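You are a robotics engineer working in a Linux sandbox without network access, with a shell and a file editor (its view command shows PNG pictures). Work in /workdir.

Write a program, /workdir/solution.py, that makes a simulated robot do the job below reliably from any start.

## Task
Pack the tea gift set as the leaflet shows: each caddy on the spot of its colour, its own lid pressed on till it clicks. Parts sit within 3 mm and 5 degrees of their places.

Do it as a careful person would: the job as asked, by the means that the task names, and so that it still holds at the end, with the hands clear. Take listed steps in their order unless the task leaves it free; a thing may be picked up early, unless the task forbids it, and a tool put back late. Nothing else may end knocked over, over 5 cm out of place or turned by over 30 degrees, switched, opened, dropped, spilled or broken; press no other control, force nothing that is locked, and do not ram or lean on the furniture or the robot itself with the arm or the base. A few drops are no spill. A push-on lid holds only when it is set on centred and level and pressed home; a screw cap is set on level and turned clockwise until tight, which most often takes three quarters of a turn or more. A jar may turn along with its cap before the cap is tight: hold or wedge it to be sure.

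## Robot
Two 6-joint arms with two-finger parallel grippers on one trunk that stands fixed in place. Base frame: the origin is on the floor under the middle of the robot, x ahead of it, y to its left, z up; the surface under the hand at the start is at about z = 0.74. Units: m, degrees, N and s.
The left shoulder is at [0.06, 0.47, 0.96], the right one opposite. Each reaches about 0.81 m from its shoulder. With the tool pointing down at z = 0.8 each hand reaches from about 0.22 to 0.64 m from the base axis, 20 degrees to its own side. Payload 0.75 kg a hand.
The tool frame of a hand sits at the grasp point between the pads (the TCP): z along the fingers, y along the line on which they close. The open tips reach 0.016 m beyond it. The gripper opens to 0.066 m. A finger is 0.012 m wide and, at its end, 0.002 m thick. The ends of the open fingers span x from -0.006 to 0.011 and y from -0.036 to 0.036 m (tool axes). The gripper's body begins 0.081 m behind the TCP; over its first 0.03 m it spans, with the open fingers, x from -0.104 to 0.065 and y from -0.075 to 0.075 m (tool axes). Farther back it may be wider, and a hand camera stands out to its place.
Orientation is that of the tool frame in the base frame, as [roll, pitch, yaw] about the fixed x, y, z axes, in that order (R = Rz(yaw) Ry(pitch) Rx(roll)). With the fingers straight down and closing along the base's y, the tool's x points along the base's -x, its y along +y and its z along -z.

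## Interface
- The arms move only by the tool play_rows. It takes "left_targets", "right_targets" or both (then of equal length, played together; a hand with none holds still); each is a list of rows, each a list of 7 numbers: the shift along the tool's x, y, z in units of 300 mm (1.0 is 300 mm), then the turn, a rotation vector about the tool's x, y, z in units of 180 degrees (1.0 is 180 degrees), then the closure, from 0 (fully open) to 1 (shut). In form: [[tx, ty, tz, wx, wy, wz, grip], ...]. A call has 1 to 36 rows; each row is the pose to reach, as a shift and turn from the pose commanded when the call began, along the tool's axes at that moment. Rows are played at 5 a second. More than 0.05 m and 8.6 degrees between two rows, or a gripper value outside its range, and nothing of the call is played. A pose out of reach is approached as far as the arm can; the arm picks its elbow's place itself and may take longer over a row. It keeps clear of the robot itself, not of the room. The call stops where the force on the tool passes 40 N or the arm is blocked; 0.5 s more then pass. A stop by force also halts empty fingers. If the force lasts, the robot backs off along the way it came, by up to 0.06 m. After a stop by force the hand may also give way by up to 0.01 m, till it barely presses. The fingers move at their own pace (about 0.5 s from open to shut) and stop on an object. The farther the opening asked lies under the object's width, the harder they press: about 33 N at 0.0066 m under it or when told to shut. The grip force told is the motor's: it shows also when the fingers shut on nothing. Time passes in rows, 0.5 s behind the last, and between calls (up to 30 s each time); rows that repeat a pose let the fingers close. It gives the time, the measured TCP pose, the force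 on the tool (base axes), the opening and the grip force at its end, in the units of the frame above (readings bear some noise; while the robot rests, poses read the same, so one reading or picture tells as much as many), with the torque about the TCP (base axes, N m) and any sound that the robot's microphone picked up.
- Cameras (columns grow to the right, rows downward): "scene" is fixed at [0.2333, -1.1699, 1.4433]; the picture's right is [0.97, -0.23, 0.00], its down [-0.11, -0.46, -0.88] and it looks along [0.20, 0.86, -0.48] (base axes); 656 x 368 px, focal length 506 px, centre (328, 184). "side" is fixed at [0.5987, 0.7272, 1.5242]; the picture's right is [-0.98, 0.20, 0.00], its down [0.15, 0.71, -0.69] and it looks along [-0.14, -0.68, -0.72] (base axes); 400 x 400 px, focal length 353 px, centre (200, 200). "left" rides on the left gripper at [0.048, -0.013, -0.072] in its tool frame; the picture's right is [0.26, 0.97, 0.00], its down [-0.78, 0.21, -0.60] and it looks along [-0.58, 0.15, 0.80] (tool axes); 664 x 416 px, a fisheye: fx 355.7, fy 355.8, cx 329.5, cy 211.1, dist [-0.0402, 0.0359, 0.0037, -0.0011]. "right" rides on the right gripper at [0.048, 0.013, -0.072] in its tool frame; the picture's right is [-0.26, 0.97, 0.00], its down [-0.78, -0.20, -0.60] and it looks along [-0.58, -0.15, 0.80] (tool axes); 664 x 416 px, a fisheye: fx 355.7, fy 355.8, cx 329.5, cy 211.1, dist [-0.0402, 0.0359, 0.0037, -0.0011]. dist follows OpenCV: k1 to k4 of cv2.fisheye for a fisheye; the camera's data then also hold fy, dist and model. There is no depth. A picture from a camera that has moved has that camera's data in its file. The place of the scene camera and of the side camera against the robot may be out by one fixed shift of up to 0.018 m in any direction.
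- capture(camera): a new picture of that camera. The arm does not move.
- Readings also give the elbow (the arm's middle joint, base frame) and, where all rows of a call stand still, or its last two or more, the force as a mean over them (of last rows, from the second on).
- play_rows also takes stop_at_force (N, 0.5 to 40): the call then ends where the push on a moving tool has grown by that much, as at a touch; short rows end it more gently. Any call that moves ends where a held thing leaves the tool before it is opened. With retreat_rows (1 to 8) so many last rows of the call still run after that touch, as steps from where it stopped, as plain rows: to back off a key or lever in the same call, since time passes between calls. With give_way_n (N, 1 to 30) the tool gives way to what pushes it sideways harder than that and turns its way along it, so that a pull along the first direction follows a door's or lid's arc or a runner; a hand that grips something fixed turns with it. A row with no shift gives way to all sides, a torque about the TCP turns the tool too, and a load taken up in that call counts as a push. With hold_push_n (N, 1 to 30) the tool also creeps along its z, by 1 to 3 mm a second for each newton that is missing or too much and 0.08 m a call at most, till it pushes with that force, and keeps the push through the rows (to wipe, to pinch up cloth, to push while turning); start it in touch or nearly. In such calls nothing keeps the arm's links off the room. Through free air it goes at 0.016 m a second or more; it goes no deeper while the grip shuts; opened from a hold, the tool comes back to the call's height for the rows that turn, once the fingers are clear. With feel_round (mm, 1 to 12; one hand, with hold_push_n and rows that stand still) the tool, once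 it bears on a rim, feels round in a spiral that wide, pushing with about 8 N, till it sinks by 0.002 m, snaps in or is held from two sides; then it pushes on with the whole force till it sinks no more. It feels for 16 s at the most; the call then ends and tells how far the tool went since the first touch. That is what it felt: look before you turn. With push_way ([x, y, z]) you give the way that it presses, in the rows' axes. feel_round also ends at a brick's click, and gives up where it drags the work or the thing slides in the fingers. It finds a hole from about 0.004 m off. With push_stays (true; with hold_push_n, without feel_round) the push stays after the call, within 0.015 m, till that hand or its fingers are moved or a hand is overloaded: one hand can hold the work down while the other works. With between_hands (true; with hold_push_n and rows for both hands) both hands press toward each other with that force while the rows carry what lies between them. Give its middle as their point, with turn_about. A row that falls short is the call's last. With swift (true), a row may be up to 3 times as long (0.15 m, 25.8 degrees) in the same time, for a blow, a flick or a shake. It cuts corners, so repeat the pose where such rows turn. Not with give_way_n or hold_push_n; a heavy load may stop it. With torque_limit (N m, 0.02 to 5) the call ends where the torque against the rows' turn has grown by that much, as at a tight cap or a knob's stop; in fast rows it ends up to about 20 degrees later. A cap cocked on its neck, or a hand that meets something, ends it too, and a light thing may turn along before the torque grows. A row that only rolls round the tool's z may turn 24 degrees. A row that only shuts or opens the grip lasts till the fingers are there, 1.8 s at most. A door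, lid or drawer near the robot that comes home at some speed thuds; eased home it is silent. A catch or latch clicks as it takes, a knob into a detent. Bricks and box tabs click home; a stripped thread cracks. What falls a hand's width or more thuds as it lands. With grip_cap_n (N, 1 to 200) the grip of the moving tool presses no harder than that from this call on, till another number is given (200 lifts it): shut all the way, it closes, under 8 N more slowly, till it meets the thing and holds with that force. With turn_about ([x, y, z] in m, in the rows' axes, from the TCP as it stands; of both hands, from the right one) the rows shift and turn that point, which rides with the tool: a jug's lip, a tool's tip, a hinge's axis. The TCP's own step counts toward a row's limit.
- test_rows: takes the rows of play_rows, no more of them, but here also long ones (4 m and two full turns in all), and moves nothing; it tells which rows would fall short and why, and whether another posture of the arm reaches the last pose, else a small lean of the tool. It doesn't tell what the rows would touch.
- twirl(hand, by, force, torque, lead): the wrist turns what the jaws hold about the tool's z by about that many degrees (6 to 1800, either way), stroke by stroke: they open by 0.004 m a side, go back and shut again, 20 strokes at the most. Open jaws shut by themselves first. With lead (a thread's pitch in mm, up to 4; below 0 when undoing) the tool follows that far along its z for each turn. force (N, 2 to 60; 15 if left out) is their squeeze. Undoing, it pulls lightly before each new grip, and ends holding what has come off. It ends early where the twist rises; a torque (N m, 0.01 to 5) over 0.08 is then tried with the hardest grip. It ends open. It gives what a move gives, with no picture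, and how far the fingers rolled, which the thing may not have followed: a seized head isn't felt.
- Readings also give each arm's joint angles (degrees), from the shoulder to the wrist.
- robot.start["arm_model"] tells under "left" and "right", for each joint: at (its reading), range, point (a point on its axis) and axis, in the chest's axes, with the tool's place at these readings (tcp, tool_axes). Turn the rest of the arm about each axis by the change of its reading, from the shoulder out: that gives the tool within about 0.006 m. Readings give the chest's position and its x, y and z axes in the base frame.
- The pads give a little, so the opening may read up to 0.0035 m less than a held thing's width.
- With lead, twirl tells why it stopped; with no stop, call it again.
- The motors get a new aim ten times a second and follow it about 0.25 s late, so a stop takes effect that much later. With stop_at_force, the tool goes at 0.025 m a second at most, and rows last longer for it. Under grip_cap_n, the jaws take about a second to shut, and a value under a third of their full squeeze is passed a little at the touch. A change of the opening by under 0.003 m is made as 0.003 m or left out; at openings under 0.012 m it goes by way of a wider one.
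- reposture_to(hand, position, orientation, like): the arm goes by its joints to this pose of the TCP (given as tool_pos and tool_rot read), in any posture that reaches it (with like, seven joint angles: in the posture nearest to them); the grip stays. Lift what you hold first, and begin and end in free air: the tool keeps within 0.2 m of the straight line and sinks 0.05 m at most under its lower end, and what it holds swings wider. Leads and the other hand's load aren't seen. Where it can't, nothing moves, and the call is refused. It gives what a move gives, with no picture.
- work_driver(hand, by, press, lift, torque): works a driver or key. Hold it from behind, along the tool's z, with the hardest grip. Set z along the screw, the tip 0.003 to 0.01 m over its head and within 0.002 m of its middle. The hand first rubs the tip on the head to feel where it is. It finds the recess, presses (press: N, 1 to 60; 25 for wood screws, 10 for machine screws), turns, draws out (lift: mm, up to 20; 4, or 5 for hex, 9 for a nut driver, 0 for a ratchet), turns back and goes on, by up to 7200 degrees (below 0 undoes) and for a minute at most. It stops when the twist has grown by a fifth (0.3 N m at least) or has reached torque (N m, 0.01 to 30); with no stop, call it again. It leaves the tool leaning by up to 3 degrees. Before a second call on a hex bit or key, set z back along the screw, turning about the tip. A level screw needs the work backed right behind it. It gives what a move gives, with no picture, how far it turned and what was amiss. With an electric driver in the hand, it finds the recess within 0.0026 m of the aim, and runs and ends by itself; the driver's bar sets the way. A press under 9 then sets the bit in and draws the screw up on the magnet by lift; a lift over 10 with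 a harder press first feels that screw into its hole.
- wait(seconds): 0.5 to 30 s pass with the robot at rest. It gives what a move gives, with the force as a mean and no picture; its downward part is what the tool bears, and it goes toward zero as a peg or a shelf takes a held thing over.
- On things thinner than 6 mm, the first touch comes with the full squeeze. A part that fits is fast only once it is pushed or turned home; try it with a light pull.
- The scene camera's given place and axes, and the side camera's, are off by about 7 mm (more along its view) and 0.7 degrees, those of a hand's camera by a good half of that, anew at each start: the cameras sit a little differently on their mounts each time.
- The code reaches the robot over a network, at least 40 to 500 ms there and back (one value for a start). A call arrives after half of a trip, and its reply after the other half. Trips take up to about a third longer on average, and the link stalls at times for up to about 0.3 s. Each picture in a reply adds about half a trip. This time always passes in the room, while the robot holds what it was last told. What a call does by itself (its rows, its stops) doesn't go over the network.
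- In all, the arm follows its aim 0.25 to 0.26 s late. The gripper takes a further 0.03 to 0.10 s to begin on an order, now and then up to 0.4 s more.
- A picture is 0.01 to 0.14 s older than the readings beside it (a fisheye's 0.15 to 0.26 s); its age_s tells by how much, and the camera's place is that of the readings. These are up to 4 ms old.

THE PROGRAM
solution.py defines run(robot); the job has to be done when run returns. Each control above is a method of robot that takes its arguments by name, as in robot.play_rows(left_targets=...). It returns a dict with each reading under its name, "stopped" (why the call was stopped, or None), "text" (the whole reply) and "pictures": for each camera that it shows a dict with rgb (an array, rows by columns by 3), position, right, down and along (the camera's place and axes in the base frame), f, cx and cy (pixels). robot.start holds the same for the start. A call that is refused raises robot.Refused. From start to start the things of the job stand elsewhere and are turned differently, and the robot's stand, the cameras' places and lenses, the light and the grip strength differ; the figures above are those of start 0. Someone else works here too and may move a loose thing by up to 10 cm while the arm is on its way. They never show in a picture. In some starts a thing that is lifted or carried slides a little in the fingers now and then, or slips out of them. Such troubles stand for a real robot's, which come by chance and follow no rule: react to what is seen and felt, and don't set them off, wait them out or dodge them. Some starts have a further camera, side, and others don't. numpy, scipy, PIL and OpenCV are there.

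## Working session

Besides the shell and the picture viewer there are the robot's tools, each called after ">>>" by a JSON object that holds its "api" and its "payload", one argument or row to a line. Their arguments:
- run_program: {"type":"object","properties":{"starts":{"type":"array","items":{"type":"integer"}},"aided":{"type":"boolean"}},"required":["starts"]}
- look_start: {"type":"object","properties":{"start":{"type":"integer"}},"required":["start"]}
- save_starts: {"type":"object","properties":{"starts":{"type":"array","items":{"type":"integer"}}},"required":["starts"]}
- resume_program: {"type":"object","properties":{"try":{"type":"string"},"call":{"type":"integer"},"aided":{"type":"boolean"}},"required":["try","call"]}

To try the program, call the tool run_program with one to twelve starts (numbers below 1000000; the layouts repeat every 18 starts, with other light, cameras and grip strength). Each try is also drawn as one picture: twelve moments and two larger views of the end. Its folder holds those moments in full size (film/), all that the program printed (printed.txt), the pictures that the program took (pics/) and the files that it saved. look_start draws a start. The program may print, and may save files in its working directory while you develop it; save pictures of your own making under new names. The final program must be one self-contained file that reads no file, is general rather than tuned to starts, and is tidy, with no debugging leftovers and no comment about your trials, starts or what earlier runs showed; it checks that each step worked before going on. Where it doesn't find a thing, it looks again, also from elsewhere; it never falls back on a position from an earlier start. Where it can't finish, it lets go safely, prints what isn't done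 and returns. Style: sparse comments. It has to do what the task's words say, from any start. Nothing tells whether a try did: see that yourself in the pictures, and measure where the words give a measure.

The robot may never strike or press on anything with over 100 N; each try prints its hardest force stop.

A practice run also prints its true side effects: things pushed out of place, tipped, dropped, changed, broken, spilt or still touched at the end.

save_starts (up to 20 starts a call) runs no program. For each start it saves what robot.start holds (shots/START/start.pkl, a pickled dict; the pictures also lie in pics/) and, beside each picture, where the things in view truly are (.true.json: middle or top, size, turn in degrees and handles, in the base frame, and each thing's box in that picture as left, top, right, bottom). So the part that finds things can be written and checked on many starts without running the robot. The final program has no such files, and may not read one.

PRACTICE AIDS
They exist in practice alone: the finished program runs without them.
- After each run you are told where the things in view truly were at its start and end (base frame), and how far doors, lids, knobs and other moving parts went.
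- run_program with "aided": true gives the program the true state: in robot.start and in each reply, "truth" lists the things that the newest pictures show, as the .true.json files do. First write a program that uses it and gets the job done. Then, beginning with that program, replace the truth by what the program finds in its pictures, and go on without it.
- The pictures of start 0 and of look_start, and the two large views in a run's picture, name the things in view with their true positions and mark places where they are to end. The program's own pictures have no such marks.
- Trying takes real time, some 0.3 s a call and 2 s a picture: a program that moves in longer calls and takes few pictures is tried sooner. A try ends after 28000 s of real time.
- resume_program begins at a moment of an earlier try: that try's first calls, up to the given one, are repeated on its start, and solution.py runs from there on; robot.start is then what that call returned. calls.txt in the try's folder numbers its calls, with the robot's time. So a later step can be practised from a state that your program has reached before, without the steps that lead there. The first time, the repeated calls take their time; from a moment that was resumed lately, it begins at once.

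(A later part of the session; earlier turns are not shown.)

```bash
cd /workdir && cat src/h_plan.py
```

```text
# ---------------------------------------------------------------- grips and ways

TIP = np.array([(-1.2, 0, 16.75), (8.8, 0, 16.75)]) * MM
SPARE = 16 * MM
PALM_SKIN = PALM.skin(0.018)
FINGER_SKINS = {sign: shape.skin(0.006) for sign, shape in FINGERS.items()}


class Grip:
    """The hand's pose in a thing's frame, the thing's width there, and how much the grip is disliked."""

    def __init__(self, R, point, width, cost, by_tips=True, frame=pose()):
        T = pose(np.multiply(point, MM) - R @ PAD, R)
        if by_tips:
            T[2, 3] += point[2] * MM - apply(T, TIP)[:, 2].min()
        self.T, self.width, self.cost = frame @ T, width * MM, cost
        self.from_above, self.by_edges = tilt_of(self.T) > 120, by_tips and abs(self.T[2, 1]) > 0.99


def grips_for(kind, tumbled=False):
    def dislike(lean):
        return (lean / 50) ** 2 + 0.3 * (lean < 0)

    leans = (0, 10, 20, 28, 35, 41, 47, 53, -15, -30, -45)
    if kind is COVER:
        return [Grip(rot_x(across) @ tool(0, along), (0, 0, 98.5), 12, dislike(along) + (across / 35) ** 2, False)
                for along in (0, 15, 28, 40, 50, -20, -35) for across in (0, 15, -15, 28, -28, 38, -38)]
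    if not kind.round:
        offsets = (33, -33, -50, -84, -100, -110, 100) if kind is LONG else (26, -26, -38, -48)
        grips = [Grip(tool(0, lean), (x, 0, z), 3, dislike(lean) + abs(x) / 100 + (z - 19) / 4)
                 for lean in leans for x in offsets for z in (19, 23)[:1 + (lean > 40)]]
        flat = pose(kind.shape.middle, rot_x(90))
        return grips + [Grip(tool(0, lean), (x, 0, 3.5), 31.7, 1 + 3 * dislike(lean) + abs(x) / 200, frame=flat)
                        for lean in (0, 15, 28, 40, -20) for x in ((40, 95, -40, -95) if kind is LONG else (42, -42))
                        if tumbled]
    width, lid = 2000 * kind.shape.high[0] - (kind is CUP), kind.family == "lid"
    grips = [Grip(tool(0, lean), (0, 0, 3 if lid else 34), width, dislike(lean)) for lean in leans]
    if kind.family == "caddy":
        grips += [Grip(tool(0, lean), (0, 0, 40), width, dislike(lean) + 0.7) for lean in (28, 35, 41, 47)]
    if tumbled:
        grips += [Grip(tool(0, lean), (0, 0, 7 if lid else 25), width, 1, False)
                  for lean in (70, 90, 110, 130, -70, -90, -110, -130)]
        upended = pose(kind.height * UP, rot_x(180))
        grips += [Grip(tool(0, lean), (0, 0, 3 if lid else 18), width, 1.5, frame=upended) for lean in (0, 20, 35, 47)]
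        # What has rolled against a wall can only be taken by its ends.
        rim, length = kind.shape.cones[0, 4] / MM - 6, kind.height / MM
        grips += [Grip(tool(0, 90, roll), (-rim, 0, length / 2), length, 2, False) for roll in (90, -90)]
    return grips


def hand_skin(opening):
    """Points on the hand, and the room that each should keep."""
    points = np.vstack([PALM_SKIN, *(skin + [0, sign * opening / 2, 0] for sign, skin in FINGER_SKINS.items())])
    return points, 1 * MM + 0.045 * (TIP[0, 2] - points[:, 2])


class Obstacles:
    def __init__(self, bodies):
        self.bodies = [(inv(body.world), body.shape) for body in bodies]

    def slack(self, T, points, margins):
        """The least room beyond their margins that points carried at T keep, up to 2 cm."""
        points, least = apply(T, points), 0.02
        low, high = points.min(0), points.max(0)
        for back, shape in self.bodies:
            centre, extent = apply(back, (low + high) / 2), np.abs(back[:3, :3]) @ (high - low) / 2 + 0.03
            if np.all(centre + extent > shape.low) and np.all(centre - extent < shape.high):
                local = apply(back, points)
                near = np.all((local > shape.low - 0.03) & (local < shape.high + 0.03), 1)
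                if near.any():
                    least = min(least, (shape.distance(local[near]) - margins[near]).min())
        return least


def awkwardness(q):
    """Grows near the wrist's singularity, the ends of the joints' ranges and the end of the reach."""
    over = np.maximum([(26 - q[4] / DEG) / 14, (abs(q[5]) / DEG - 125) / 40, (abs(q[3]) / DEG - 100) / 40,
                       (42 - q[2] / DEG) / 14, (q[2] / DEG - 135) / 20, (q[1] / DEG - 58) / 9], 0)
    return np.square(over).sum() + 0.25 * (q[3] / (90 * DEG)) ** 2 + 0.05 * abs(q[5])


def backed(T, distance):
    return T @ pose([0, 0, -distance])


def reachable(arm, T):
    """T, drawn toward the shoulder as far as the reach asks."""
    wrist = backed(T, LINKS[5, 2])[:3, 3] - arm.base[:3, 3]
    return shifted(T, -unit(wrist * [1, 1, 0]) * 1.1 * max(0.0, norm(wrist) - SPAN + 0.005))


def opening_for(width, spare=SPARE):
    return min(OPEN, width + spare)


def stance(arm, kind, T, hold, opening, rise, obstacles, grace=0.0):
    """The cost and pose of the best way to have the hand at hold on the kind at T, with room to come and go."""
    options = []
    for yaw in range(0, 360, 15 if kind.round else 180):
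        hand = T @ pose(R=rot_z(yaw)) @ hold
        if hand[2, 2] < -0.3 and norm(backed(hand, LINKS[5, 2])[:3, 3] - arm.base[:3, 3]) < SPAN:
            joints = [arm.joints(hand, 0.003 - grace), arm.joints(shifted(hand, rise * UP), 0.002 - grace),
                      arm.joints(reachable(arm, backed(hand, 0.06)))]
            if all(q is not None for q in joints):
                options.append((sum(map(awkwardness, joints)) / 3, hand))
    best, skin = (np.inf, None), hand_skin(opening)
    for cost, hand in sorted(options, key=lambda option: option[0]):
        if cost >= best[0]:
            break
        room = obstacles.slack(hand, *skin)
        for later in (backed(hand, 0.02), backed(hand, 0.045), shifted(hand, 0.025 * UP)):
            room = room if room < -grace else min(room, obstacles.slack(later, *skin))
        ample = 1.5 * MM if kind.family == "lid" else 4 * MM
        cost += np.square(max(0.0, 1 - room / ample))
        if room >= -grace and cost < best[0]:
            best = cost, hand
    return best


def smooth(u):
    u = np.clip(u, 0, 1)
    return u * u * (3 - 2 * u)


def paced(path, step):
    """The joint path cut into rows that start and end gently."""
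    path = np.array(path)
    places = np.array([chain(q)[2][:3, 3] for q in path])
    effort = np.maximum(np.linalg.norm(np.diff(places, axis=0), axis=1) / step,
                        (np.abs(np.diff(path, axis=0)) / [1, 1, 1, 1.3, 1.3, 1.5]).max(1) / (150 * step * DEG))
    total = np.concatenate([[0], np.cumsum(effort + 1e-6)])
    marks = eased(math.ceil(total[-1]) + 1) * total[-1]
    return list(np.column_stack([np.interp(marks, total, column) for column in path.T]))


def arcs(arm, start, end, steady):
    """Joint paths from start to end, the flattest first; on steady ones the hand tips no more than it has to."""
    first, last = arm.true(start), arm.true(end)
    change = last[:3, :3] @ first[:3, :3].T
    tipping = swing(change.T @ UP, UP)
    twist = heading((change @ tipping.T)[:, 0])
    u = np.linspace(0, 1, 41)[1:]
    for lift, tuck in ((0, 0), (4, 0), (9, 0), (15, 0), (23, 0), (33, 0), (45, 0), (25, 20), (40, 30), (55, 45)):
        progress = smooth((u - 0.15) / 0.7) if lift else u
        path = start + np.outer(progress, end - start)
        path[:, 1] -= lift * DEG * smooth(u / 0.3) * smooth((1 - u) / 0.3)
        path[:, 2] += tuck * DEG * smooth(u / 0.4) * smooth((1 - u) / 0.4)
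        if not steady:
            if np.all((path > LIMITS[:, 0]) & (path < LIMITS[:, 1])) or not lift:
                yield list(path)
            continue
        for turn in (twist, twist - math.copysign(360, twist)):
            level = []
            for q, share in zip(path, progress):
                R = rot_z(share * turn) @ rot(share * rotvec(tipping)) @ first[:3, :3]
                level.append(arm.joints(backed(pose(backed(arm.true(q), LINKS[5, 2])[:3, 3], R), -LINKS[5, 2]), -0.004))
            if all(q is not None for q in level) and np.abs(np.diff(level, axis=0)).max() < 35 * DEG:
                yield level


def paths(arm, T, steady):
    """Joint paths to T: plain arcs first, then arcs with a straight rise before and a straight descent after."""
    here = arm.true(arm.q)
    for rises in ((0, 0), (0.04, 0), (0, 0.04), (0.04, 0.04), (0.09, 0.09)):
        out, back = (arm.line(H, reachable(arm, shifted(H, rise * UP)), 0.012) for H, rise in zip((here, T), rises))
        if out and back:
            for arc in arcs(arm, out[-1], back[-1], steady):
                yield [*out, *arc, *back[::-1], arm.joints(T)]


def way_to(arm, T, obstacles):
    """Joint rows that take the hand and its load to T through free air, or None."""
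    if arm.joints(T) is None:
        return None
    points, margins = hand_skin(arm.width)
    if arm.held:
        load = apply(arm.held.T, arm.held.shape.skin(0.015))
        points, margins = np.vstack([points, load]), np.concatenate([margins, np.full(len(load), 2 * MM)])
    ends = [(H, obstacles.slack(H, points, margins) - 3 * MM, apply(H, points)[:, 2].min() - 3 * MM)
            for H in (arm.true(arm.q), T)]

    def clear(H, steep):
        need, floor = 0.014, MAT_Z + (0.09 if steep else 0.075)
        for end, room, low in ends:
            away = norm(H[:2, 3] - end[:2, 3])
            swept = np.linalg.norm((apply(H, arm.marks()) - apply(end, arm.marks()))[:, :2], axis=1).max()
            need = min(need, room + 0.15 * away)
            floor = min(floor, low + max(0.0, 3 * (swept - 0.005) if steep else away - 0.025))
        return apply(H, points)[:, 2].min() >= floor and obstacles.slack(H, points, margins) >= need

    # A load may slide and hang lower than it is thought to, so it goes high and comes down steeply where it can.
    for steady, steep in ((True, True), (True, False)) * bool(arm.held) + ((False, False),):
        for path in paths(arm, T, steady):
            if all(clear(arm.true(q), steep) for q in path[::2] + path[1::2]):
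                return paced([arm.q, *path], 0.025 if arm.held else 0.035)
    return None


def viewpoint(arm, target, distance, turn=0, lean=0, roll=0, floor=0.14):
    """A pose from which the hand's camera sees the target, with the hand at least floor above the mat."""
    for extra in range(0, 60, 5):
        R = tool(heading(target - arm.shoulder) + turn, lean + extra, roll)
        T = pose(target - distance * R @ rot_y(-24) @ UP - R @ arm.mount[:3, 3], R)
        T[2, 3] += max(0.0, MAT_Z + floor - apply(T, hand_skin(OPEN)[0])[:, 2].min())
        if arm.joints(T, 0.004) is not None:
            return T
    return None


# One pick and place; onward lists the grips in which the other hand is to take the thing over.
Hop = collections.namedtuple("Hop", "cost arm grip hand opening target final onward")


def rise_for(kind, packed):
    """How far a thing goes straight up from, or down to, its place."""
    if kind is COVER:
        return 0.072 if packed else 0.03
    return 0.042 if packed and kind.family != "lid" else 0.03


def free_places(world, thing):
    """Level places on the mat with room around them for a round thing."""
    places = apply(world.mat.T, np.pad(lattice((-0.15, -0.42), (0.151, 0.421), 0.025), ((0, 0), (0, 1))))
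    room = np.full(len(places), 0.06)
    for other in world.standing(thing):
        if other.kind not in (TABLE, MAT):
            for height in (0.006, 0.03):
                room = np.minimum(room, other.shape.distance(apply(inv(other.world), places + height * UP)))
    return places[room > 0.036], room[room > 0.036]


def resting_places(world, thing, arm):
    """Poses in which the thing can stand for now, those handiest for the arm first."""
    if thing.kind in HOLDERS:
        return [holder.T for holder in world.all("holder")
                if holder.kind is HOLDERS[thing.kind] and not taken(holder.centre[None], world.standing(thing))[0]]
    if thing.kind is COVER:
        return [thing.origin]
    places = free_places(world, thing)[0]
    return [pose(place) for place in places[np.argsort(np.abs(np.linalg.norm(places - arm.shoulder, axis=1) - 0.47))]]


def laid_poses(world, thing, obstacles):
    """Poses in which a held thing, tilted as it is, can be laid down with room around it."""
    load = thing.shape.skin(0.015)
    for aside in np.linspace(0.3, 0.58, 800):
        x, y, yaw = RANDOM.uniform((-0.15, -aside, -90), (0.15, aside, 90))
        R = rot_z(yaw) @ thing.world[:3, :3]
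        T = pose(apply(world.mat.T, [x, y, 0]) - [*(R @ thing.shape.middle)[:2], (load @ R[2]).min()], R)
        if obstacles.slack(shifted(T, 8 * MM * UP), load, np.zeros(len(load))) > 7 * MM:
            yield T


def meetings(world, giver, thing, hold, width, grips):
    """Ways for the other hand to take a thing over in free air: its pose, the grip and that hand's hold; the best first."""
    taker, obstacles = giver.mate, Obstacles(world.standing(thing))
    fingers = [Frame(hold @ pose([0, sign * opening_for(width) / 2, 0]), None, FINGERS[sign]) for sign in (-1, 1)]
    hand = Obstacles([Frame(hold, None, PALM), *fingers])
    holds = [(grip, pose(R=rot_z(yaw)) @ grip.T) for grip in grips for yaw in range(0, 360, 30 if thing.kind.round else 180)]
    holds = [(grip, H) for grip, H in holds
             if all(hand.slack(backed(H, back), *hand_skin(opening_for(grip.width))) > 6 * MM for back in (0, 0.04))]
    options, load = [], thing.shape.skin(0.03)
    for turn, lean, roll, *place in RANDOM.uniform((-70, 0, -180, 0.38, -0.08, 0.87), (70, 80, 180, 0.5, 0.08, 0.97), (2500, 6)):
        T = pose(place, tool(heading(place - giver.shoulder) + turn, lean, roll)) @ inv(hold)
        given = giver.joints(T @ hold, 0.01)
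        for k in RANDOM.permutation(len(holds))[:0 if given is None else 12]:
            grip, H = holds[k]
            taken_at = [taker.joints(backed(T @ H, back), 0.01) for back in (0, 0.07)]
            if all(q is not None for q in taken_at):
                apart = giver.sign * (backed(T @ hold, 0.2) - backed(T @ H, 0.2))[1, 3]
                options.append((sum(map(awkwardness, [given, *taken_at])) + grip.cost + 8 * place[2] - 4 * apart, T, grip, H))
    for _, T, grip, H in sorted(options, key=lambda option: option[0]):
        rooms = [obstacles.slack(T, load, np.zeros(len(load))), *(obstacles.slack(T @ at, *hand_skin(OPEN)) for at in (hold, H))]
        if min(rooms) > 0.018:
            yield T, grip, H


class Routes:
    """The ways in which a thing can get to a goal; spare is the room between it and the fingers that come for it."""

    def __init__(self, world, thing, goal, whim=0.0, spare=SPARE):
        self.world, self.thing, self.goal, self.spare = world, thing, goal, spare
        self.obstacles, self.tumbled = Obstacles(world.standing(thing)), tilt_of(thing.T) > 45
        self.keys = list(itertools.product(world.arms, grips_for(thing.kind, self.tumbled)))
        self.dislike = {key: key[1].cost + RANDOM.uniform(0, whim) for key in self.keys}
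        self.there = self.rated(goal, self.keys, over_tray(world.tray, goal[:2, 3]))
        self.here = self.rated(thing.T, self.keys, over_tray(world.tray, thing.centre[:2]), spare)

    def rated(self, T, keys, packed=False, spare=SPARE):
        """The cost and the hand's pose for each arm and grip that works on the thing at T, the best first."""
        kind = self.thing.kind
        rating = {(arm, grip): stance(arm, kind, T, grip.T, opening_for(grip.width, spare), rise_for(kind, packed),
                                      self.obstacles) for arm, grip in keys}
        return dict(sorted(((key, value) for key, value in rating.items() if value[1] is not None),
                           key=lambda item: item[1][0] + self.dislike[item[0]]))

    def hop(self, key, cost, target, onward=()):
        arm, grip = key
        return Hop(cost + self.here[key][0], arm, grip, self.here[key][1], opening_for(grip.width, self.spare),
                   target, target is self.goal, onward)

    def best(self):
        """The first hop of the best way, or None."""
        if not (self.here and self.there):
            return None
        is_round = self.thing.kind.round
        hops = [self.hop(key, cost + self.dislike[key], self.goal) for key, (cost, _) in self.there.items()
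                if key in self.here and not (is_round and self.tumbled)]
        if is_round and all(hop.cost >= 1.6 for hop in hops):
            hops += self.relays(bool(hops))
        return min(hops, key=lambda hop: hop.cost, default=None) or next(self.handovers(), None)

    def relays(self, optional):
        """Hops to places where a better grip can be had."""
        here, there, thing = self.here, self.there, self.thing
        places, room = free_places(self.world, thing)
        strain = sum(np.maximum(np.linalg.norm(places - next(iter(keys))[0].shoulder, axis=1) - 0.58, 0) ** 2
                     for keys in (here, there))
        righting = [key for key in here if key[1].from_above]
        hops, tried = [], []
        for place in places[np.argsort(20 * strain - 10 * room + 0.3 * np.linalg.norm(places - thing.centre, axis=1))]:
            if len(tried) >= (5 if optional or hops else 14) or (thing.kind.family == "lid" and not righting):
                break
            if any(norm(place - other) < 0.04 for other in tried):
                continue
            tried.append(place)
            if righting:
                targets, firsts, seconds = [pose(place)], righting[:6], list(there)[:3]
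            else:
                targets = lying_poses(thing.kind, self.world, place[None, :2])[::3]
                firsts, seconds = list(here)[:3], [key for key in self.keys if 115 < tilt_of(key[1].T) < 140]
            for target in targets:
                put, taken_up = self.rated(target, firsts), self.rated(target, seconds)
                later = [cost + self.dislike[key] + there.get(key, [0])[0] for key, (cost, _) in taken_up.items()]
                hops += [self.hop(key, cost + 0.5 * self.dislike[key] + min(later) + 1.5, target)
                         for key, (cost, _) in put.items() if later]
        return hops

    def handovers(self):
        """Hops in which the other hand takes the thing over, to the goal or else to a resting place."""
        ends = (True, False) if self.thing.fallen or self.thing.kind.round else (True,)
        for final, (giver, grip) in itertools.product(ends, list(self.here)[:6]):
            taker = giver.mate
            keys = [key for key in self.keys if key[0] is taker and key[1].from_above]
            for target in [self.goal] if final else resting_places(self.world, self.thing, taker)[:3]:
                onward = [key[1] for key in self.rated(target, keys, final)]
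                if next(meetings(self.world, giver, self.thing, grip.T, grip.width, onward), None):
                    yield self.hop((giver, grip), 0, target, onward)
```

```bash
cd /workdir && cat src/i_skills.py
```

```text
# ---------------------------------------------------------------- looking round

class Trouble(Exception):
    """A step that didn't work out and may be tried again."""


def must(condition, otherwise):
    if not condition:
        raise Trouble(otherwise)


WANTED = {COVER: 1, LONG: 1, SHORT: 3, **dict.fromkeys([*CADDIES.values(), *LIDS.values()], 1), CUP: 4}


def coverage(view, points, bodies=(), steep=0.8):
    """How well the view shows points past the fingers and other bodies, from 0 to 1."""
    distance, rays = np.linalg.norm(points - view.eye, axis=1), unit(points - view.eye)
    clear = view.inside(view.project(points), 25) & (view.cast(rays, bodies)[0] > distance)
    return clear * np.minimum(0.33 / distance, 1) ** 2 * np.clip(-rays[:, 2] / steep, 0, 1) ** 2


class Scout(World):
    """Moves the hands through free air and finds the things with their cameras."""

    def __init__(self, robot):
        super().__init__(robot)
        self.parked, self.wanted, self.colours = set(), dict(WANTED), None
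        self.first_views = {arm: self.view(arm, robot.start["pictures"][arm.side]) for arm in self.arms}

    @property
    def headroom(self):
        """A cover that has been dropped may have come to rest on other things."""
        return 0.07 * any(cover.lost for cover in self.all("cover"))

    @property
    def unseen(self):
        """The space in which the cover, the tallest thing, may be while its place isn't known."""
        return [Thing(UNSEEN, pose(self.headroom * UP))] * (COVER in self.missing())

    def look(self, arm):
        view, tray = self.learn(self.view(arm)), self.tray
        if self.colours and tray.expected > 60 and tray.share < 0.6 and norm(tray.centre - view.eye) < 0.35:
            self.follow_tray(view)
        return view

    def follow_tray(self, view):
        """Seeks the tray round where it was; what is packed in it goes along."""
        tray, load = self.tray, [thing for thing in self.things if thing.packed]
        view.weigh()
        near = tray.T @ level_poses(lattice((-0.12, -0.12), (0.121, 0.121), 0.01), range(-30, 31, 5), 0)
        starts = [tray.T, sharpen([view], TRAY, near[agreement([view], tray.shape, near, 3).argmax()])]
        T = self.better_fit(view, tray, starts, lambda _: spread(8, 8, 0.01, 0.001, 0.001, 3), 0.6, load)
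        if T is not None:
            move, distance = T @ inv(tray.T), norm(gap(T, tray.T)[:3])
            for thing in (tray, *load):
                thing.T = move @ thing.T
            self.jolt(2)
            self.learn(view)
            must(distance < 8 * MM, "the tray has moved")

    def obstacles(self, arm):
        other = arm.mate
        return Obstacles(self.standing() + self.unseen + other.body() + [other.held] * bool(other.held))

    def travel(self, arm, T):
        self.park(arm.mate)
        self.go(arm, T)

    def go(self, arm, T):
        arm.sync()
        path = way_to(arm, T, self.obstacles(arm))
        must(path, f"the {arm.side} hand has no free way")
        self.parked.discard(arm)
        must(arm.follow(path, hold=3), f"the {arm.side} arm was stopped on its way")

    def park(self, arm):
        if arm not in self.parked:
            self.go(arm, pose(arm.shoulder + [0.25, 0, 0.05], tool(0, 0)))
            self.parked.add(arm)

    def reach(self, arm, T):
        """Goes to a viewpoint, if there is a way."""
        if T is None or not way_to(arm, T, Obstacles(self.standing() + self.unseen)):
            return False
        arm.grip = arm.grip if arm.held else 0.0
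        self.travel(arm, T)
        return True

    def vantage(self, eye, thing):
        """Brings a hand's camera to where it sees the thing well, a flat one from the side; tells whether it could."""
        other = eye.mate
        if not other.held:
            self.park(other)
        obstacles, skin = self.obstacles(eye), hand_skin(OPEN)[0]
        points = apply(thing.world, RANDOM.permutation(thing.shape.skin(0.03))[:60])
        screens = other.body() + [near for near in self.standing(thing) if norm(near.centre - thing.centre) < 0.12]

        def worth(T):
            view = self.first_views[eye].moved(T)
            toward = unit(thing.centre - view.eye)
            facing = -toward[2] if thing.kind.round or thing.kind is TRAY else abs(toward @ thing.world[:3, 1])
            seen = coverage(view, points + 3 * MM * UP, screens, 0.3).mean() * 0.27 / norm(thing.centre - view.eye)
            return seen * (0.3 + facing) - 0.1 * awkwardness(eye.joints(T))

        low, high = (0.22 if other.held else 0.17, -60, -10, -20), (0.36, 60, 45, 20)
        hands = [viewpoint(eye, thing.centre, *RANDOM.uniform(low, high), 0.1) for _ in range(90)]
        hands = [T for T in hands if T is not None and obstacles.slack(T, skin, np.full(len(skin), 0.025)) > 0
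                 and eye.sign * (T[1, 3] - other.hand.T[1, 3]) > 0.1]
        for T in sorted(hands, key=worth, reverse=True)[:5]:
            if worth(T) > 0.05 and way_to(eye, T, obstacles):
                eye.grip = 0.0
                self.go(eye, T)
                return True
        return False

    def visit(self, arm, place, *how):
        return self.reach(arm, viewpoint(arm, np.array([*place[:2], MAT_Z]), *how))

    def find_tray(self, arm):
        for place in ((0.55, -0.03), (0.55, -0.2), (0.55, 0.15), (0.42, -0.03)):
            if not self.visit(arm, place, 0.36, 10 * arm.sign):
                continue
            view = self.view(arm)
            view.weigh()
            found = sightings(self, TRAY, [view], 1, (0.35, -0.4), (0.8, 0.35))
            if not found:
                continue
            flat = pose([*found[0][:2, 3], MAT_Z], rot_z(heading(found[0][:, 0])))
            if self.tray is None:
                self.tray = self.add(TRAY, flat, spread(40, 40, 0.01, 0.001, 0.001, 5))
                self.mat = self.add(MAT, flat @ pose([-0.055, 0, 0]), spread(4, 4, 0.01, 0.001, 0.001, 0.5), self.tray)
                self.surroundings += [Thing(kind, pose(), self.mat) for kind in (TABLE, LEAFLET)]
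            self.anchor(view, self.tray, found[0])
            self.learn(view)
            if self.tray.matched > 0.6 * self.tray.expected:
                return view
        raise Trouble("the tray is not to be seen")

    def calibrate(self, arm):
        """Learns the arm's errors from views of the tray in very different postures."""
        self.fit_camera(self.first_views[arm])
        views = [self.find_tray(arm)]
        for aside, distance, turn, lean, roll in ((0, 0.27, -35, -5, 0), (0, 0.24, 35, 10, 0),
                                                  (0.03, 0.2, 0, 30, 20), (0.05, 0.17, -10, 0, -20)):
            if self.visit(arm, self.tray.centre + [0, arm.sign * aside, 0], distance, arm.sign * turn, lean, roll):
                views.append(self.look(arm))
        return views

    def sweep(self, arm, places, views=(), distance=0.31):
        """Takes further views till each place has been seen well about twice."""
        points = np.column_stack([places, np.full(len(places), MAT_Z + 0.02)])
        seen = sum((coverage(view, points) for view in views), np.zeros(len(points)))
        hands = [viewpoint(arm, target, distance, *RANDOM.uniform((-45, -25, -25), (45, 15, 25)), 0.14 + self.headroom)
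                 for target in RANDOM.choice(points, 150)]
        hands = [T for T in hands if T is not None and awkwardness(arm.joints(T)) < 2]
        gains = np.array([coverage(self.first_views[arm].moved(T), points) for T in hands]).reshape(-1, len(points))
        chosen, taken_now = [], []
        while len(gains) and len(chosen) < 9:
            worth = (np.sqrt(np.minimum(seen + gains, 1.8)) - np.sqrt(np.minimum(seen, 1.8))).sum(1)
            best = worth.argmax()
            if worth[best] < min(4, 0.05 * len(points)):
                break
            chosen.append((hands[best], arm.joints(hands[best])))
            seen += gains[best]
            gains[[norm(T[:3, 3] - hands[best][:3, 3]) < 0.07 for T in hands]] = 0
        while chosen:
            T, _ = chosen.pop(np.argmin([np.abs(q - arm.q).max() for _, q in chosen]))
            if self.reach(arm, T):
                taken_now.append(self.look(arm))
        return taken_now

    def area(self, arm):
        """The arm's half of the mat and of the table round it."""
        ys = sorted([-0.02 * arm.sign, 0.54 * arm.sign])
        return apply(self.mat.T, np.pad(lattice((-0.2, ys[0]), (0.27, ys[1]), 0.03), ((0, 0), (0, 1))))[:, :2]

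    def spot_colours(self, views):
        """The colours of the tray's spots, from its left end on."""
        spots = apply(self.tray.T, [[ROW * MM, (1.5 - k) * PITCH * MM, FLOOR * MM] for k in range(4)])
        off = np.zeros((4, 4))
        for view in views:
            pixels = view.project(spots)
            seen = view.inside(pixels) & (view.cast(view.rays(pixels), [self.tray])[1] == MATERIAL["spot"])
            misfits = misfit(tones(view.sample(pixels))[:, None], [MATERIAL[colour] for colour in COLOURS])
            off += seen[:, None] * np.minimum(misfits, 30)
        return [COLOURS[k] for k in min(itertools.permutations(range(4)), key=lambda order: off[range(4), order].sum())]

    def missing(self):
        counts = {kind: count - sum(thing.kind is kind and not thing.lost for thing in self.things)
                  for kind, count in self.wanted.items()}
        return {kind: count for kind, count in counts.items() if count > 0}

    def discover(self, views, low=ROOM[0], high=ROOM[1], tumbled=True):
        """Searches the views for all that is missing within a rectangle."""
        low = np.maximum(low, [self.mat.T[0, 3] + TABLE.shape.low[0], ROOM[0, 1]])
        for view in views:
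            view.frame.parent.T = view.arm.true(view.q)
            view.weigh([thing for thing in self.standing() if view.shows(thing)])
        missing = self.missing()
        for kind, count in missing.items():
            for T in sightings(self, kind, views, count, low, np.maximum(high, low + 0.1), tumbled):
                lost = [thing for thing in self.things if thing.kind is kind and thing.lost]
                thing = min(lost, key=lambda other: norm(other.T[:3, 3] - T[:3, 3]), default=None)
                cov = rest_spread(self, kind, T, 4)
                thing = thing or self.add(kind, T, cov)
                thing.T, thing.lost, thing.packed, thing.doubts = T, False, False, 0
                self.reset(thing, cov)
                if lacks_holder(self, kind, T):
                    self.add(HOLDERS[kind], T, cov)
                for view in views:
                    view.mask(thing)
        if self.missing() != missing:
            for view in views:
                self.learn(view)

    def survey(self):
        views = []
        for arm in self.arms:
            views += self.calibrate(arm)
            views += self.sweep(arm, self.area(arm), views)
        self.discover(views, tumbled=False)
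        self.colours = self.spot_colours(views)
        self.tray.shape = tray_shape(self.colours)
        self.search()

    def search(self):
        """Looks for whatever is missing: first round where it last was, then everywhere."""
        for thing in self.things:
            if thing.lost:
                last = thing.centre[:2]
                arm = min(self.arms, key=lambda arm: norm(arm.shoulder[:2] - last))
                near = lattice(last - 0.12, last + 0.121, 0.03)
                self.discover(self.sweep(arm, near[np.linalg.norm(near - last, axis=1) < 0.125], (), 0.26 + self.headroom),
                              last - 0.17, last + 0.17)
        for arm in 2 * self.arms:
            if self.missing():
                self.discover(self.sweep(arm, self.area(arm)))
```

```bash
cd /workdir && cat src/e_arm.py
```

```text
# ---------------------------------------------------------------- arms

LINKS = np.array([(0, 0, 0), (0.06, 0, 0.3), (0, 0, 0.3), (0, 0, 0), (0, 0, 0), (0, 0, 0.1997)])
AXES = (2, 1, 1, 2, 1, 2)
LIMITS = np.array([(-120, 120), (-60, 67), (20, 160), (-150, 150), (10, 120), (-166, 166)]) * DEG
SPAN = 0.598
STIFFNESS = np.array([45.0, 265.0, 300.0, 15.0, 100.0, 15.0])
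LAG = np.array([[0.12, 2.2, 0.92, 0.2, 0.25, 0.18], [-0.12, 0.33, 0.08, -0.2, -0.25, -0.18]]) * DEG
JITTER = np.array([0.05, 0.16, 0.1, 0.08, 0.12, 0.08]) * DEG
COMMAND_NOISE = np.array([0.6 * MM] * 3 + [0.1 * DEG] * 3)
RANDOM = np.random.default_rng(1)
OPEN = 0.066
PAD = np.array([4.3, 0, 12]) * MM


def chain(q):
    """Joint axes, points on them and the tool's pose, seen from the shoulder."""
    R, p, axes, points = np.eye(3), np.zeros(3), [], []
    for value, axis, link in zip(q, AXES, LINKS):
        axes.append(R[:, axis])
        points.append(p)
        R = R @ rot(value * np.eye(3)[axis])
        p = p + R @ link
    return np.array(axes), np.array(points), pose(p, R)


def jacobian(q, offset=(0, 0, 0)):
    axes, points, T = chain(q)
    return np.vstack([np.cross(axes, T[:3, 3] + offset - points).T, axes.T])


def scatter(q):
    """The covariance of where the joints come to rest for one and the same command."""
    back = np.linalg.pinv(jacobian(q), 1e-3) * COMMAND_NOISE
    return back @ back.T + np.diag(JITTER ** 2)


def solve(T):
    """Elbow-up joint angles for a tool pose seen from the shoulder, and the wrist's distance."""
    wrist = T[:3, 3] - LINKS[5, 2] * T[:3, 2]
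    upper, fore, crank = norm(LINKS[1]), LINKS[2, 2], math.atan2(LINKS[1, 0], LINKS[1, 2])
    span, yaw = norm(wrist), math.atan2(wrist[1], wrist[0])
    bend = math.acos(max(-1.0, min(1.0, (span ** 2 - upper ** 2 - fore ** 2) / (2 * upper * fore))))
    pitch = math.atan2(norm(wrist[:2]), wrist[2]) - math.atan2(fore * math.sin(bend), upper + fore * math.cos(bend))
    M = (rot([0, 0, yaw]) @ rot([0, pitch + bend, 0])).T @ T[:3, :3]
    return np.array([yaw, pitch - crank, bend + crank, math.atan2(M[1, 2], M[0, 2]),
                     math.acos(max(-1.0, min(1.0, M[2, 2]))), math.atan2(M[2, 1], -M[2, 0])]), span


def tool(azimuth, lean, roll=0.0):
    """Fingers pointing down, then leaned toward the azimuth; the camera is on the lower side."""
    return rot_z(azimuth) @ rot_y(-lean) @ np.diag([-1.0, 1.0, -1.0]) @ rot_z(roll)


def closure(opening):
    return float(np.clip((OPEN - opening) / OPEN, 0, 1))


def eased(count):
    u = np.arange(1, count + 1) / count
    return u - 0.6 * np.sin(2 * np.pi * u) / (2 * np.pi)


class Arm:
    """One arm: its calibration, its hand, and motion that makes up for joint friction and sag."""

    def __init__(self, robot, side):
        self.robot, self.side, self.mate = robot, side, None
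        self.sign = sign = 1 if side == "left" else -1
        self.shoulder = np.array([0.06, 0.47 * sign, 0.96])
        right, along = unit([0.256 * sign, 0.9667, 0.0004]), unit([-0.5766, 0.1528 * sign, 0.8026])
        down = unit(np.cross(along, right))
        self.mount = pose([0.0482, -0.0128 * sign, -0.0716], np.column_stack([np.cross(down, along), down, along]))
        self.camera = self.mount.copy()
        self.offsets, self.base, self.flange = np.zeros(6), pose(self.shoulder), pose()
        self.lag = LAG.copy()
        self.held, self.grip, self.gain, self.sounds = None, 0.0, np.ones(3), ""
        self.low, self.span, self.bias = False, OPEN, np.zeros(3)
        self.read(robot.start)
        self.lose_track()

    def lose_track(self):
        """Guesses the commanded pose from the readings."""
        self.command, self.synced = chain(self.q - self.trail(self.q))[2], False

    def read(self, reply):
        R = Rotation.from_euler("xyz", reply[self.side + "_tool_rot"], degrees=True).as_matrix()
        self.width, self.force = reply[self.side + "_width"], np.array(reply[self.side + "_ft_force"])
        self.reply = reply
        self.place(pose(reply[self.side + "_tool_pos"] + self.bias, R))

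    def refine(self, reading):
        """Takes the finer reading that comes with a picture."""
        self.bias += 0.15 * np.clip(reading[:3, 3] - self.shoulder - chain(self.q)[2][:3, 3], -MM, MM)
        self.place(reading)

    def place(self, reading):
        self.q = solve(shifted(reading, -self.shoulder))[0]
        self.hand = Frame(self.true(self.q))
        if self.held:
            self.held.parent = self.hand

    def fingers(self):
        return [Frame(pose([0, sign * self.width / 2, 0]), self.hand, FINGERS[sign]) for sign in (-1, 1)]

    def body(self):
        elbow, wrist = apply(self.base, chain(self.q)[1][2:4])
        return [*self.fingers(), Frame(pose(), self.hand, PALM), Frame(pose(elbow, swing(UP, wrist - elbow)), None, FOREARM)]

    def holds(self):
        """Whether the fingers still stand on what they gripped."""
        return self.width > self.span - min(0.6 * self.span, 6 * MM) and self.reply[self.side + "_finger_force"] > 3

    def clicked(self):
        return "snap" in self.sounds or "click" in self.sounds

    def true(self, q):
        return self.base @ chain(q + self.offsets)[2] @ self.flange

    def joints(self, T, margin=0.0):
        """Readings at which the hand truly is at T, or None where it can't be."""
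        q, span = solve(inv(self.base) @ T @ inv(self.flange))
        q = q - self.offsets
        if span > SPAN - margin or np.any(q < LIMITS[:, 0]) or np.any(q > LIMITS[:, 1]):
            return None
        return q

    def sensitivity(self, q):
        """How the true hand pose changes with the joint offsets, the base and the flange."""
        T = self.true(q)
        return np.hstack([np.kron(np.eye(2), self.base[:3, :3]) @ jacobian(q + self.offsets),
                          carrying(T[:3, 3] - self.base[:3, 3]), np.kron(np.eye(2), T[:3, :3])])

    def correct(self, step):
        self.offsets = self.offsets + step[:6]
        self.base, self.flange = nudged(self.base, step[6:12]), nudged(self.flange, step[12:])

    def sync(self):
        """Makes the commanded pose known again."""
        if self.synced:
            return
        T = chain(self.q - self.trail(self.q))[2]
        turn = Rotation.from_matrix(T[:3, :3]).as_euler("xyz", degrees=True)
        with contextlib.suppress(self.robot.Refused):
            self.read(self.robot.reposture_to(hand=self.side, position=(T[:3, 3] + self.shoulder).tolist(),
                                              orientation=turn.tolist()))
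            self.command, self.synced = T, True

    def play(self, aims):
        """Commands a sequence of joint angles; tells whether all of it was played."""
        poses, last = [], solve(self.command)[0]
        for aim in aims:
            step = gap(chain(aim)[2], chain(last)[2])
            count = math.ceil(max(norm(step[:3]) / 0.04, norm(step[3:]) / (7 * DEG), 0.5))
            poses += [chain(last + (aim - last) * (k + 1) / count)[2] for k in range(count)]
            last = aim
        for first in range(0, len(poses), 36):
            batch = poses[first:first + 36]
            steps = [inv(self.command) @ T for T in batch]
            rows = [[*map(float, S[:3, 3] / 0.3), *map(float, rotvec(S[:3, :3]) / np.pi), self.grip] for S in steps]
            try:
                self.read(self.robot.play_rows(**{self.side + "_targets": rows}))
            except self.robot.Refused:
                return False
            self.command = batch[-1]
            self.sounds += str(self.reply.get("heard", ""))
            if self.reply["stopped"]:
                # A stop resets the commanded poses of both arms.
                for arm in (self, self.mate):
                    arm.read(self.reply)
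                    arm.lose_track()
                return False
        return True

    def yielding(self, q, force, point):
        """How far the joints give when the tool presses with a force at a point of its frame."""
        return jacobian(q, chain(q)[2][:3, :3] @ point)[:3].T @ force / STIFFNESS

    def trail(self, q, way=np.zeros(6)):
        """How far the joints stay off their command after moving the given way."""
        lag = self.lag.mean(0) + way * (self.lag[1] - self.lag[0]) / 2
        lag[1] *= max(0.5, norm(chain(q)[1][3, :2]) / 0.52)
        if self.held:
            lag += self.yielding(q, -self.held.kind.weight * UP, self.held.T[:3, 3])
        return lag

    def relearn(self, aim, way):
        """Refines the friction of the joints that have just moved through free air."""
        moved = np.flatnonzero(way)
        miss, doubt = (self.q - aim - self.trail(self.q, way))[moved], np.diag(JITTER[moved] ** 2) / 2
        step = doubt @ np.linalg.solve(scatter(self.q)[np.ix_(moved, moved)] + doubt, np.clip(miss, -DEG, DEG))
        self.lag[:, moved] += step * (0.7 + 0.3 * np.outer([-1, 1], way[moved]))
        self.lag = np.clip(self.lag, LAG - 0.8 * DEG, LAG + 0.8 * DEG)

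    def follow(self, path, free=True, hold=2):
        """Leads the joints along a path, each commanded ahead by its friction."""
        at, way, aims = self.q.copy(), np.zeros(6), []
        for q in path:
            moves = np.abs(q - at) > 0.05 * DEG
            way, at = np.where(moves, np.sign(q - at), way), np.where(moves, q, at)
            aims.append(q - self.trail(q, way))
        done = self.play(aims + aims[-1:] * hold)
        if done and free:
            self.relearn(aims[-1], way)
        return done

    def line(self, start, end, step):
        """Joint angles along the straight way between two poses, or None where it leaves the reach."""
        way = gap(end, start)
        count = math.ceil(max(norm(way[:3]) / step, norm(way[3:]) / (5 * DEG), 0.5))
        path = [self.joints(nudged(start, way * u), -0.004) for u in eased(count)]
        return None if any(q is None for q in path) else path

    def move(self, T, step=0.02, **options):
        path = self.line(self.true(self.q), T, step)
        return path is not None and self.follow(path, **options)

    def marks(self):
        """The points of the hand's frame that have to be exact: the fingertips, or the foot of what they hold."""
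        if not self.held:
            return PAD[None]
        ends = [0] if self.held.kind.round else [-1, 1]
        return apply(self.held.T, np.outer(ends, [self.held.shape.high[0], 0, 0]))

    def miss(self, T):
        """How far the marks are from where they would be at T: across and up."""
        off = apply(self.hand.T, self.marks()) - apply(T, self.marks())
        return np.linalg.norm(off[:, :2], axis=1).max(), off[:, 2].mean()

    def nudge(self, T, upward):
        """One short row, aimed so that friction and noise most likely leave the marks at T; upward weighs their height."""
        start, goal = self.q, self.joints(T, -0.004)
        if goal is None:
            return False
        weights = np.vstack([*(jacobian(goal, T[:3, :3] @ mark)[:3] * [[1], [1], [upward]] for mark in self.marks()),
                             0.04 * jacobian(goal)[3:]]) / MM
        noise = RANDOM.multivariate_normal(np.zeros(6), scatter(goal), 64)
        low, high = self.trail(goal, np.ones(6)), self.trail(goal, -np.ones(6))
        aim = goal - self.trail(goal, np.clip((goal - start) / (0.3 * DEG), -1, 1))
        width = np.abs(high - low) / 3 + 0.1 * DEG
        for _ in range(6):
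            aims = aim + width * RANDOM.normal(size=(100, 6))
            pulls = aims[:, None] + np.vstack([noise, -noise])
            errors = np.square((np.clip(start, pulls + low, pulls + high) - goal) @ weights.T).sum(2)
            best = aims[np.argsort((errors / (errors + 1.5)).mean(1))[:14]]
            aim, width = best.mean(0), 1.2 * best.std(0)
        done = self.play([aim] * 3)
        if done:
            self.relearn(aim, np.sign(self.q - start) * (np.abs(self.q - start) > 0.2 * DEG))
        return done

    def settle(self, T, across, up):
        """Goes straight to T and corrects what is left over, till the marks are within so much across and up."""
        for _ in range(12):
            miss, turn = self.miss(T), norm(gap(self.hand.T, T)[3:]) / DEG
            if miss[0] < across and abs(miss[1]) < up and turn < 1.5:
                return True
            if not (self.nudge(T, min(1, across / up)) if norm(miss) < 8 * MM else self.move(T, 0.012)):
                return False
        self.synced = False
        return True

    def press(self, T, force, point):
        """Goes straight to T and bears down there with a force, at a point of the tool's frame."""
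        path = self.line(self.true(self.q), T, 0.005)
        if path is None:
            return False
        give, rows = self.yielding(path[-1], -force * UP, point), math.ceil(force / 3)
        return self.follow(path + [path[-1] + give * (k + 1) / rows for k in range(rows)], free=False, hold=3)

    def rest(self):
        """Takes the load off the tool where it stands."""
        return self.follow([self.q], free=False)

    def jaws(self, opening):
        self.grip = closure(opening)
        return self.play([self.q - self.trail(self.q)] * 3)
```

```bash
cd /workdir && cat src/j_job.py; cat ws.py; cat see.sh; cat st.sh
```

```text
# ---------------------------------------------------------------- the job

class Place(Frame):
    """Where a thing of a kind belongs, and the thing that was packed there."""

    def __init__(self, kind, parent, x, y, z, yaw=0):
        super().__init__(pose(np.multiply([x, y, z], MM), rot_z(yaw)), parent)
        self.kind, self.thing, self.failures = kind, None, 0

    @property
    def filled(self):
        return self.thing is not None and self.thing.packed is self

    @property
    def allowed(self):
        """How far off the thing may sit."""
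        return min(2.0 + 0.2 * self.failures, 2.7) * MM


class Packer(Handler):
    def __init__(self, robot):
        super().__init__(robot)
        self.steps = []

    def read_tray(self):
        """Lays out the leaflet's steps, each a list of places."""
        rows = [(1.5 - k) * PITCH for k in range(4)]
        caddies = [Place(CADDIES[colour], self.tray, ROW, y, FLOOR) for colour, y in zip(self.colours, rows)]
        self.steps = [[Place(LONG, self.tray, 0, 0, FLOOR, 90)],
                      [Place(SHORT, self.tray, 0, y, FLOOR) for y in (-PITCH, 0, PITCH)],
                      caddies,
                      [Place(LIDS[place.kind.colour], place, 0, 0, 47.5) for place in caddies],
                      [Place(CUP, self.tray, -ROW, y, FLOOR) for y in rows[::-1]],
                      [Place(COVER, self.tray, 0, 0, FLOOR, 90)]]

    def unfilled(self):
        return [place for step in self.steps for place in step if not place.filled]

    def sits(self, thing, place):
        """Whether the thing is in its place; where that is in doubt, it is looked at again."""
        eyes = sorted(self.arms, key=lambda arm: norm(arm.shoulder - thing.centre))
        for eye in (None, *eyes):
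            if eye and self.vantage(eye, thing):
                self.loosen(thing, self.leeway(thing, 3))
                self.look(eye)
            _, up, turn = misplacement(thing, place)
            if thing.share > 0.45 and abs(up) < 3 * MM and turn < 4:
                self.level(thing, place.world[2, 3])
                if misplacement(thing, place)[0] < place.allowed:
                    return True
        thing.lost = thing.share < 0.3
        return False

    def uncover(self):
        """A cover that lies loose on or by the tray is put back, so that the packed things can be seen."""
        for cover in self.all("cover"):
            near = norm(cover.centre - self.tray.centre) < 0.25 and norm(cover.T[:3, 3] - cover.origin[:3, 3]) > 0.05
            hop = near and not (cover.packed or cover.lost) and Routes(self, cover, cover.origin).best()
            if hop:
                self.transfer(cover, hop, None)

    def audit(self):
        """Looks the packed things over; one that has left its place is loose again."""
        if any(thing.lost for thing in self.things):
            self.search()
        self.uncover()
        places = [place for step in self.steps for place in step if place.filled and place.thing in self.things]
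        # Once there are caddies round them, the dividers are mostly hidden, and they lock one another.
        places = [place for place in places if place.kind.round] or places
        doubtful = set()
        for eye in self.arms:
            if places and self.vantage(eye, self.tray):
                self.jolt(0.5)
                self.look(eye)
                doubtful |= {place for place in places if place.thing.expected > 25 and place.thing.share < 0.3}
        for place in places:
            if place in doubtful or misplacement(place.thing, place)[0] > place.allowed:
                place.thing.expected = place.thing.matched = 0
                place.thing.packed = self.sits(place.thing, place) and place

    def close(self, arm, spot):
        """The held lid has clicked onto the spot's caddy: from now on they are one thing."""
        lid, caddy = arm.held, spot.thing
        self.things.remove(lid)
        self.wanted.update({lid.kind: 0, caddy.kind: 0, CLOSED[lid.kind.colour]: 1})
        caddy.kind = spot.kind = CLOSED[lid.kind.colour]
        caddy.T = inv(arm.hand.T) @ pose([*lid.world[:2, 3], caddy.T[2, 3]])
        caddy.shape, caddy.parent, caddy.packed, arm.held = caddy.kind.shape, arm.hand, False, caddy

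    def transfer(self, thing, hop, target):
        """Takes the thing to the hop's end, or home on the target if one is given; gives the arm that holds it."""
        self.pick(thing, hop)
        arm = self.hand_over(hop.arm, hop.onward) if hop.onward else hop.arm
        self.deliver(arm, target or Frame(hop.target), bool(target))
        if not target:
            self.release(arm, Frame(hop.target))
        return arm

    def make_room(self, thing):
        """Moves a loose neighbour of the thing farther off; tells whether there was one."""
        for other in sorted(self.standing(thing), key=lambda other: norm(other.centre - thing.centre)):
            if other.kind.round and not other.packed and norm(other.centre - thing.centre) < 0.1 + thing.shape.radius:
                places = sorted(free_places(self, other)[0], key=lambda place: norm(place - other.centre))
                for place in [place for place in places if norm(place - thing.centre) > 0.12 + thing.shape.radius][:12:4]:
                    hop = Routes(self, other, pose(place), 0, SPARE / 2).best()
                    if hop:
                        return self.transfer(other, hop, None)
        return False

    def fetch(self, place):
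        """Brings a thing home on the place, by way of others where the grip has to change; gives the arm."""
        kind = place.kind
        target = Frame(pose(place.T[:3, 3]), place.parent.thing) if kind.family == "lid" else place
        for _ in range(6):
            if any(thing.lost for thing in self.things) or kind in self.missing():
                self.search()
            loose = [thing for thing in self.things if thing.kind is kind and not (thing.packed or thing.lost)]
            must(loose, f"the {kind.name} is not to be seen")
            loose.sort(key=lambda thing: norm(thing.T[:3, 3] - target.world[:3, 3]))
            for thing, spare in itertools.product(loose, (SPARE, 6 * MM)):
                hop = Routes(self, thing, target.world, 0.2 * place.failures, spare).best()
                if hop:
                    arm = self.transfer(thing, hop, target if hop.final else None)
                    if hop.final:
                        return arm
                    break
            else:
                loose[0].lost = not self.make_room(loose[0])
                must(not loose[0].lost, f"there is no way to pack the {kind.name}")
        raise Trouble(f"the {kind.name} doesn't get to its place")

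    def pack(self, place):
        arm, kind = self.fetch(place), place.kind
        place.thing = arm.held
        if kind.family == "lid":
            place.thing.packed, place = place, place.parent
            self.close(arm, place)
        self.release(arm, place, 1.2 * MM if kind.round else np.inf)
        place.thing.packed = self.sits(place.thing, place) and place
        must(place.filled, f"the {place.kind.name} doesn't sit in its place")

    def work(self):
        try:
            self.survey()
        except Trouble:
            self.survey()
        self.read_tray()
        sure = True
        while self.unfilled():
            step = next(step for step in self.steps if not all(place.filled for place in step))
            # The place farthest from both shoulders is hardest to reach past its neighbours, so it comes first.
            place = min((place for place in step if not place.filled),
                        key=lambda place: (place.failures // 3, abs(place.world[1, 3])))
            try:
                self.tidy()
                if not sure:
                    self.audit()
                    sure = True
                    continue
                self.pack(place)
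                sure = [place.kind for place in self.unfilled()] != [COVER]
            except Trouble:
                place.failures, sure = place.failures + 1, False
                if place.failures > 7:
                    raise

    def finish(self):
        try:
            self.tidy()
            for arm in self.arms:
                self.park(arm)
        except Trouble as trouble:
            print("The hands may not be clear:", trouble)


def run(robot):
    packer = Packer(robot)
    try:
        packer.work()
    except Exception as trouble:
        undone = ", ".join(place.kind.name for place in packer.unfilled()) or "the whole set"
        print(f"Stopped: {trouble}. Not packed: {undone}.")
    packer.finish()
"""A world rebuilt from a run's snapshot."""
from snaps import *
import time
def world_at(run,call):
    S=[s for s in pickle.load(open(run+'/snaps.pkl','rb')) if s['now']<=call][-1]
    w=World(Fake(pickle.load(open(run+'/calls.pkl','rb'))[0])); c=spread(1,1,1,1,1,1); w.surroundings=[]
    for k,T,e,m,held,packed,lost in S['things']:
        kind=eval(k)
        if kind in (PLATFORM,TABLE,LEAFLET): w.surroundings.append(Thing(kind,T)); continue
        t=w.add(kind,T,c); t.packed,t.lost=packed,lost
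        if kind is TRAY: w.tray=t
        if kind is MAT: w.mat=t
    return w
def show(h):
    return h and f"{h.arm.side} lean {180-tilt_of(h.grip.T):.0f} cost {h.cost:.1f} open {h.opening*1e3:.0f} final {h.final} onward {len(h.onward)} target {(h.target[:3,3]*1e3).round()} tilt {tilt_of(h.target):.0f}"
#!/bin/bash
# see.sh run from to [count] [scale]
export OMP_NUM_THREADS=1; cd /workdir; python sv.py runs/$1 $(python calls.py runs/$1 $2 $3 ${4:-6}) ${5:-0.8}
#!/bin/bash
for r in runs/$1*; do echo "== $r"; grep -E "DROP|TRAY|HAND OVER|handed|SET ASIDE|MAKE ROOM|TROUBLE|NOT SEATED|STOP|CRASH|FINISH|REFUSED|FOUND" $r/dev.txt | tail -n +2 | sed 's/the commanded pose is now the measured one//; s/play_rows stopped in //' | cut -c1-${2:-150} | awk '{k=$0; sub(/^\[[^]]*\] /,"",k); if(k!=p) print; p=k}' | head -${3:-14}; done
```

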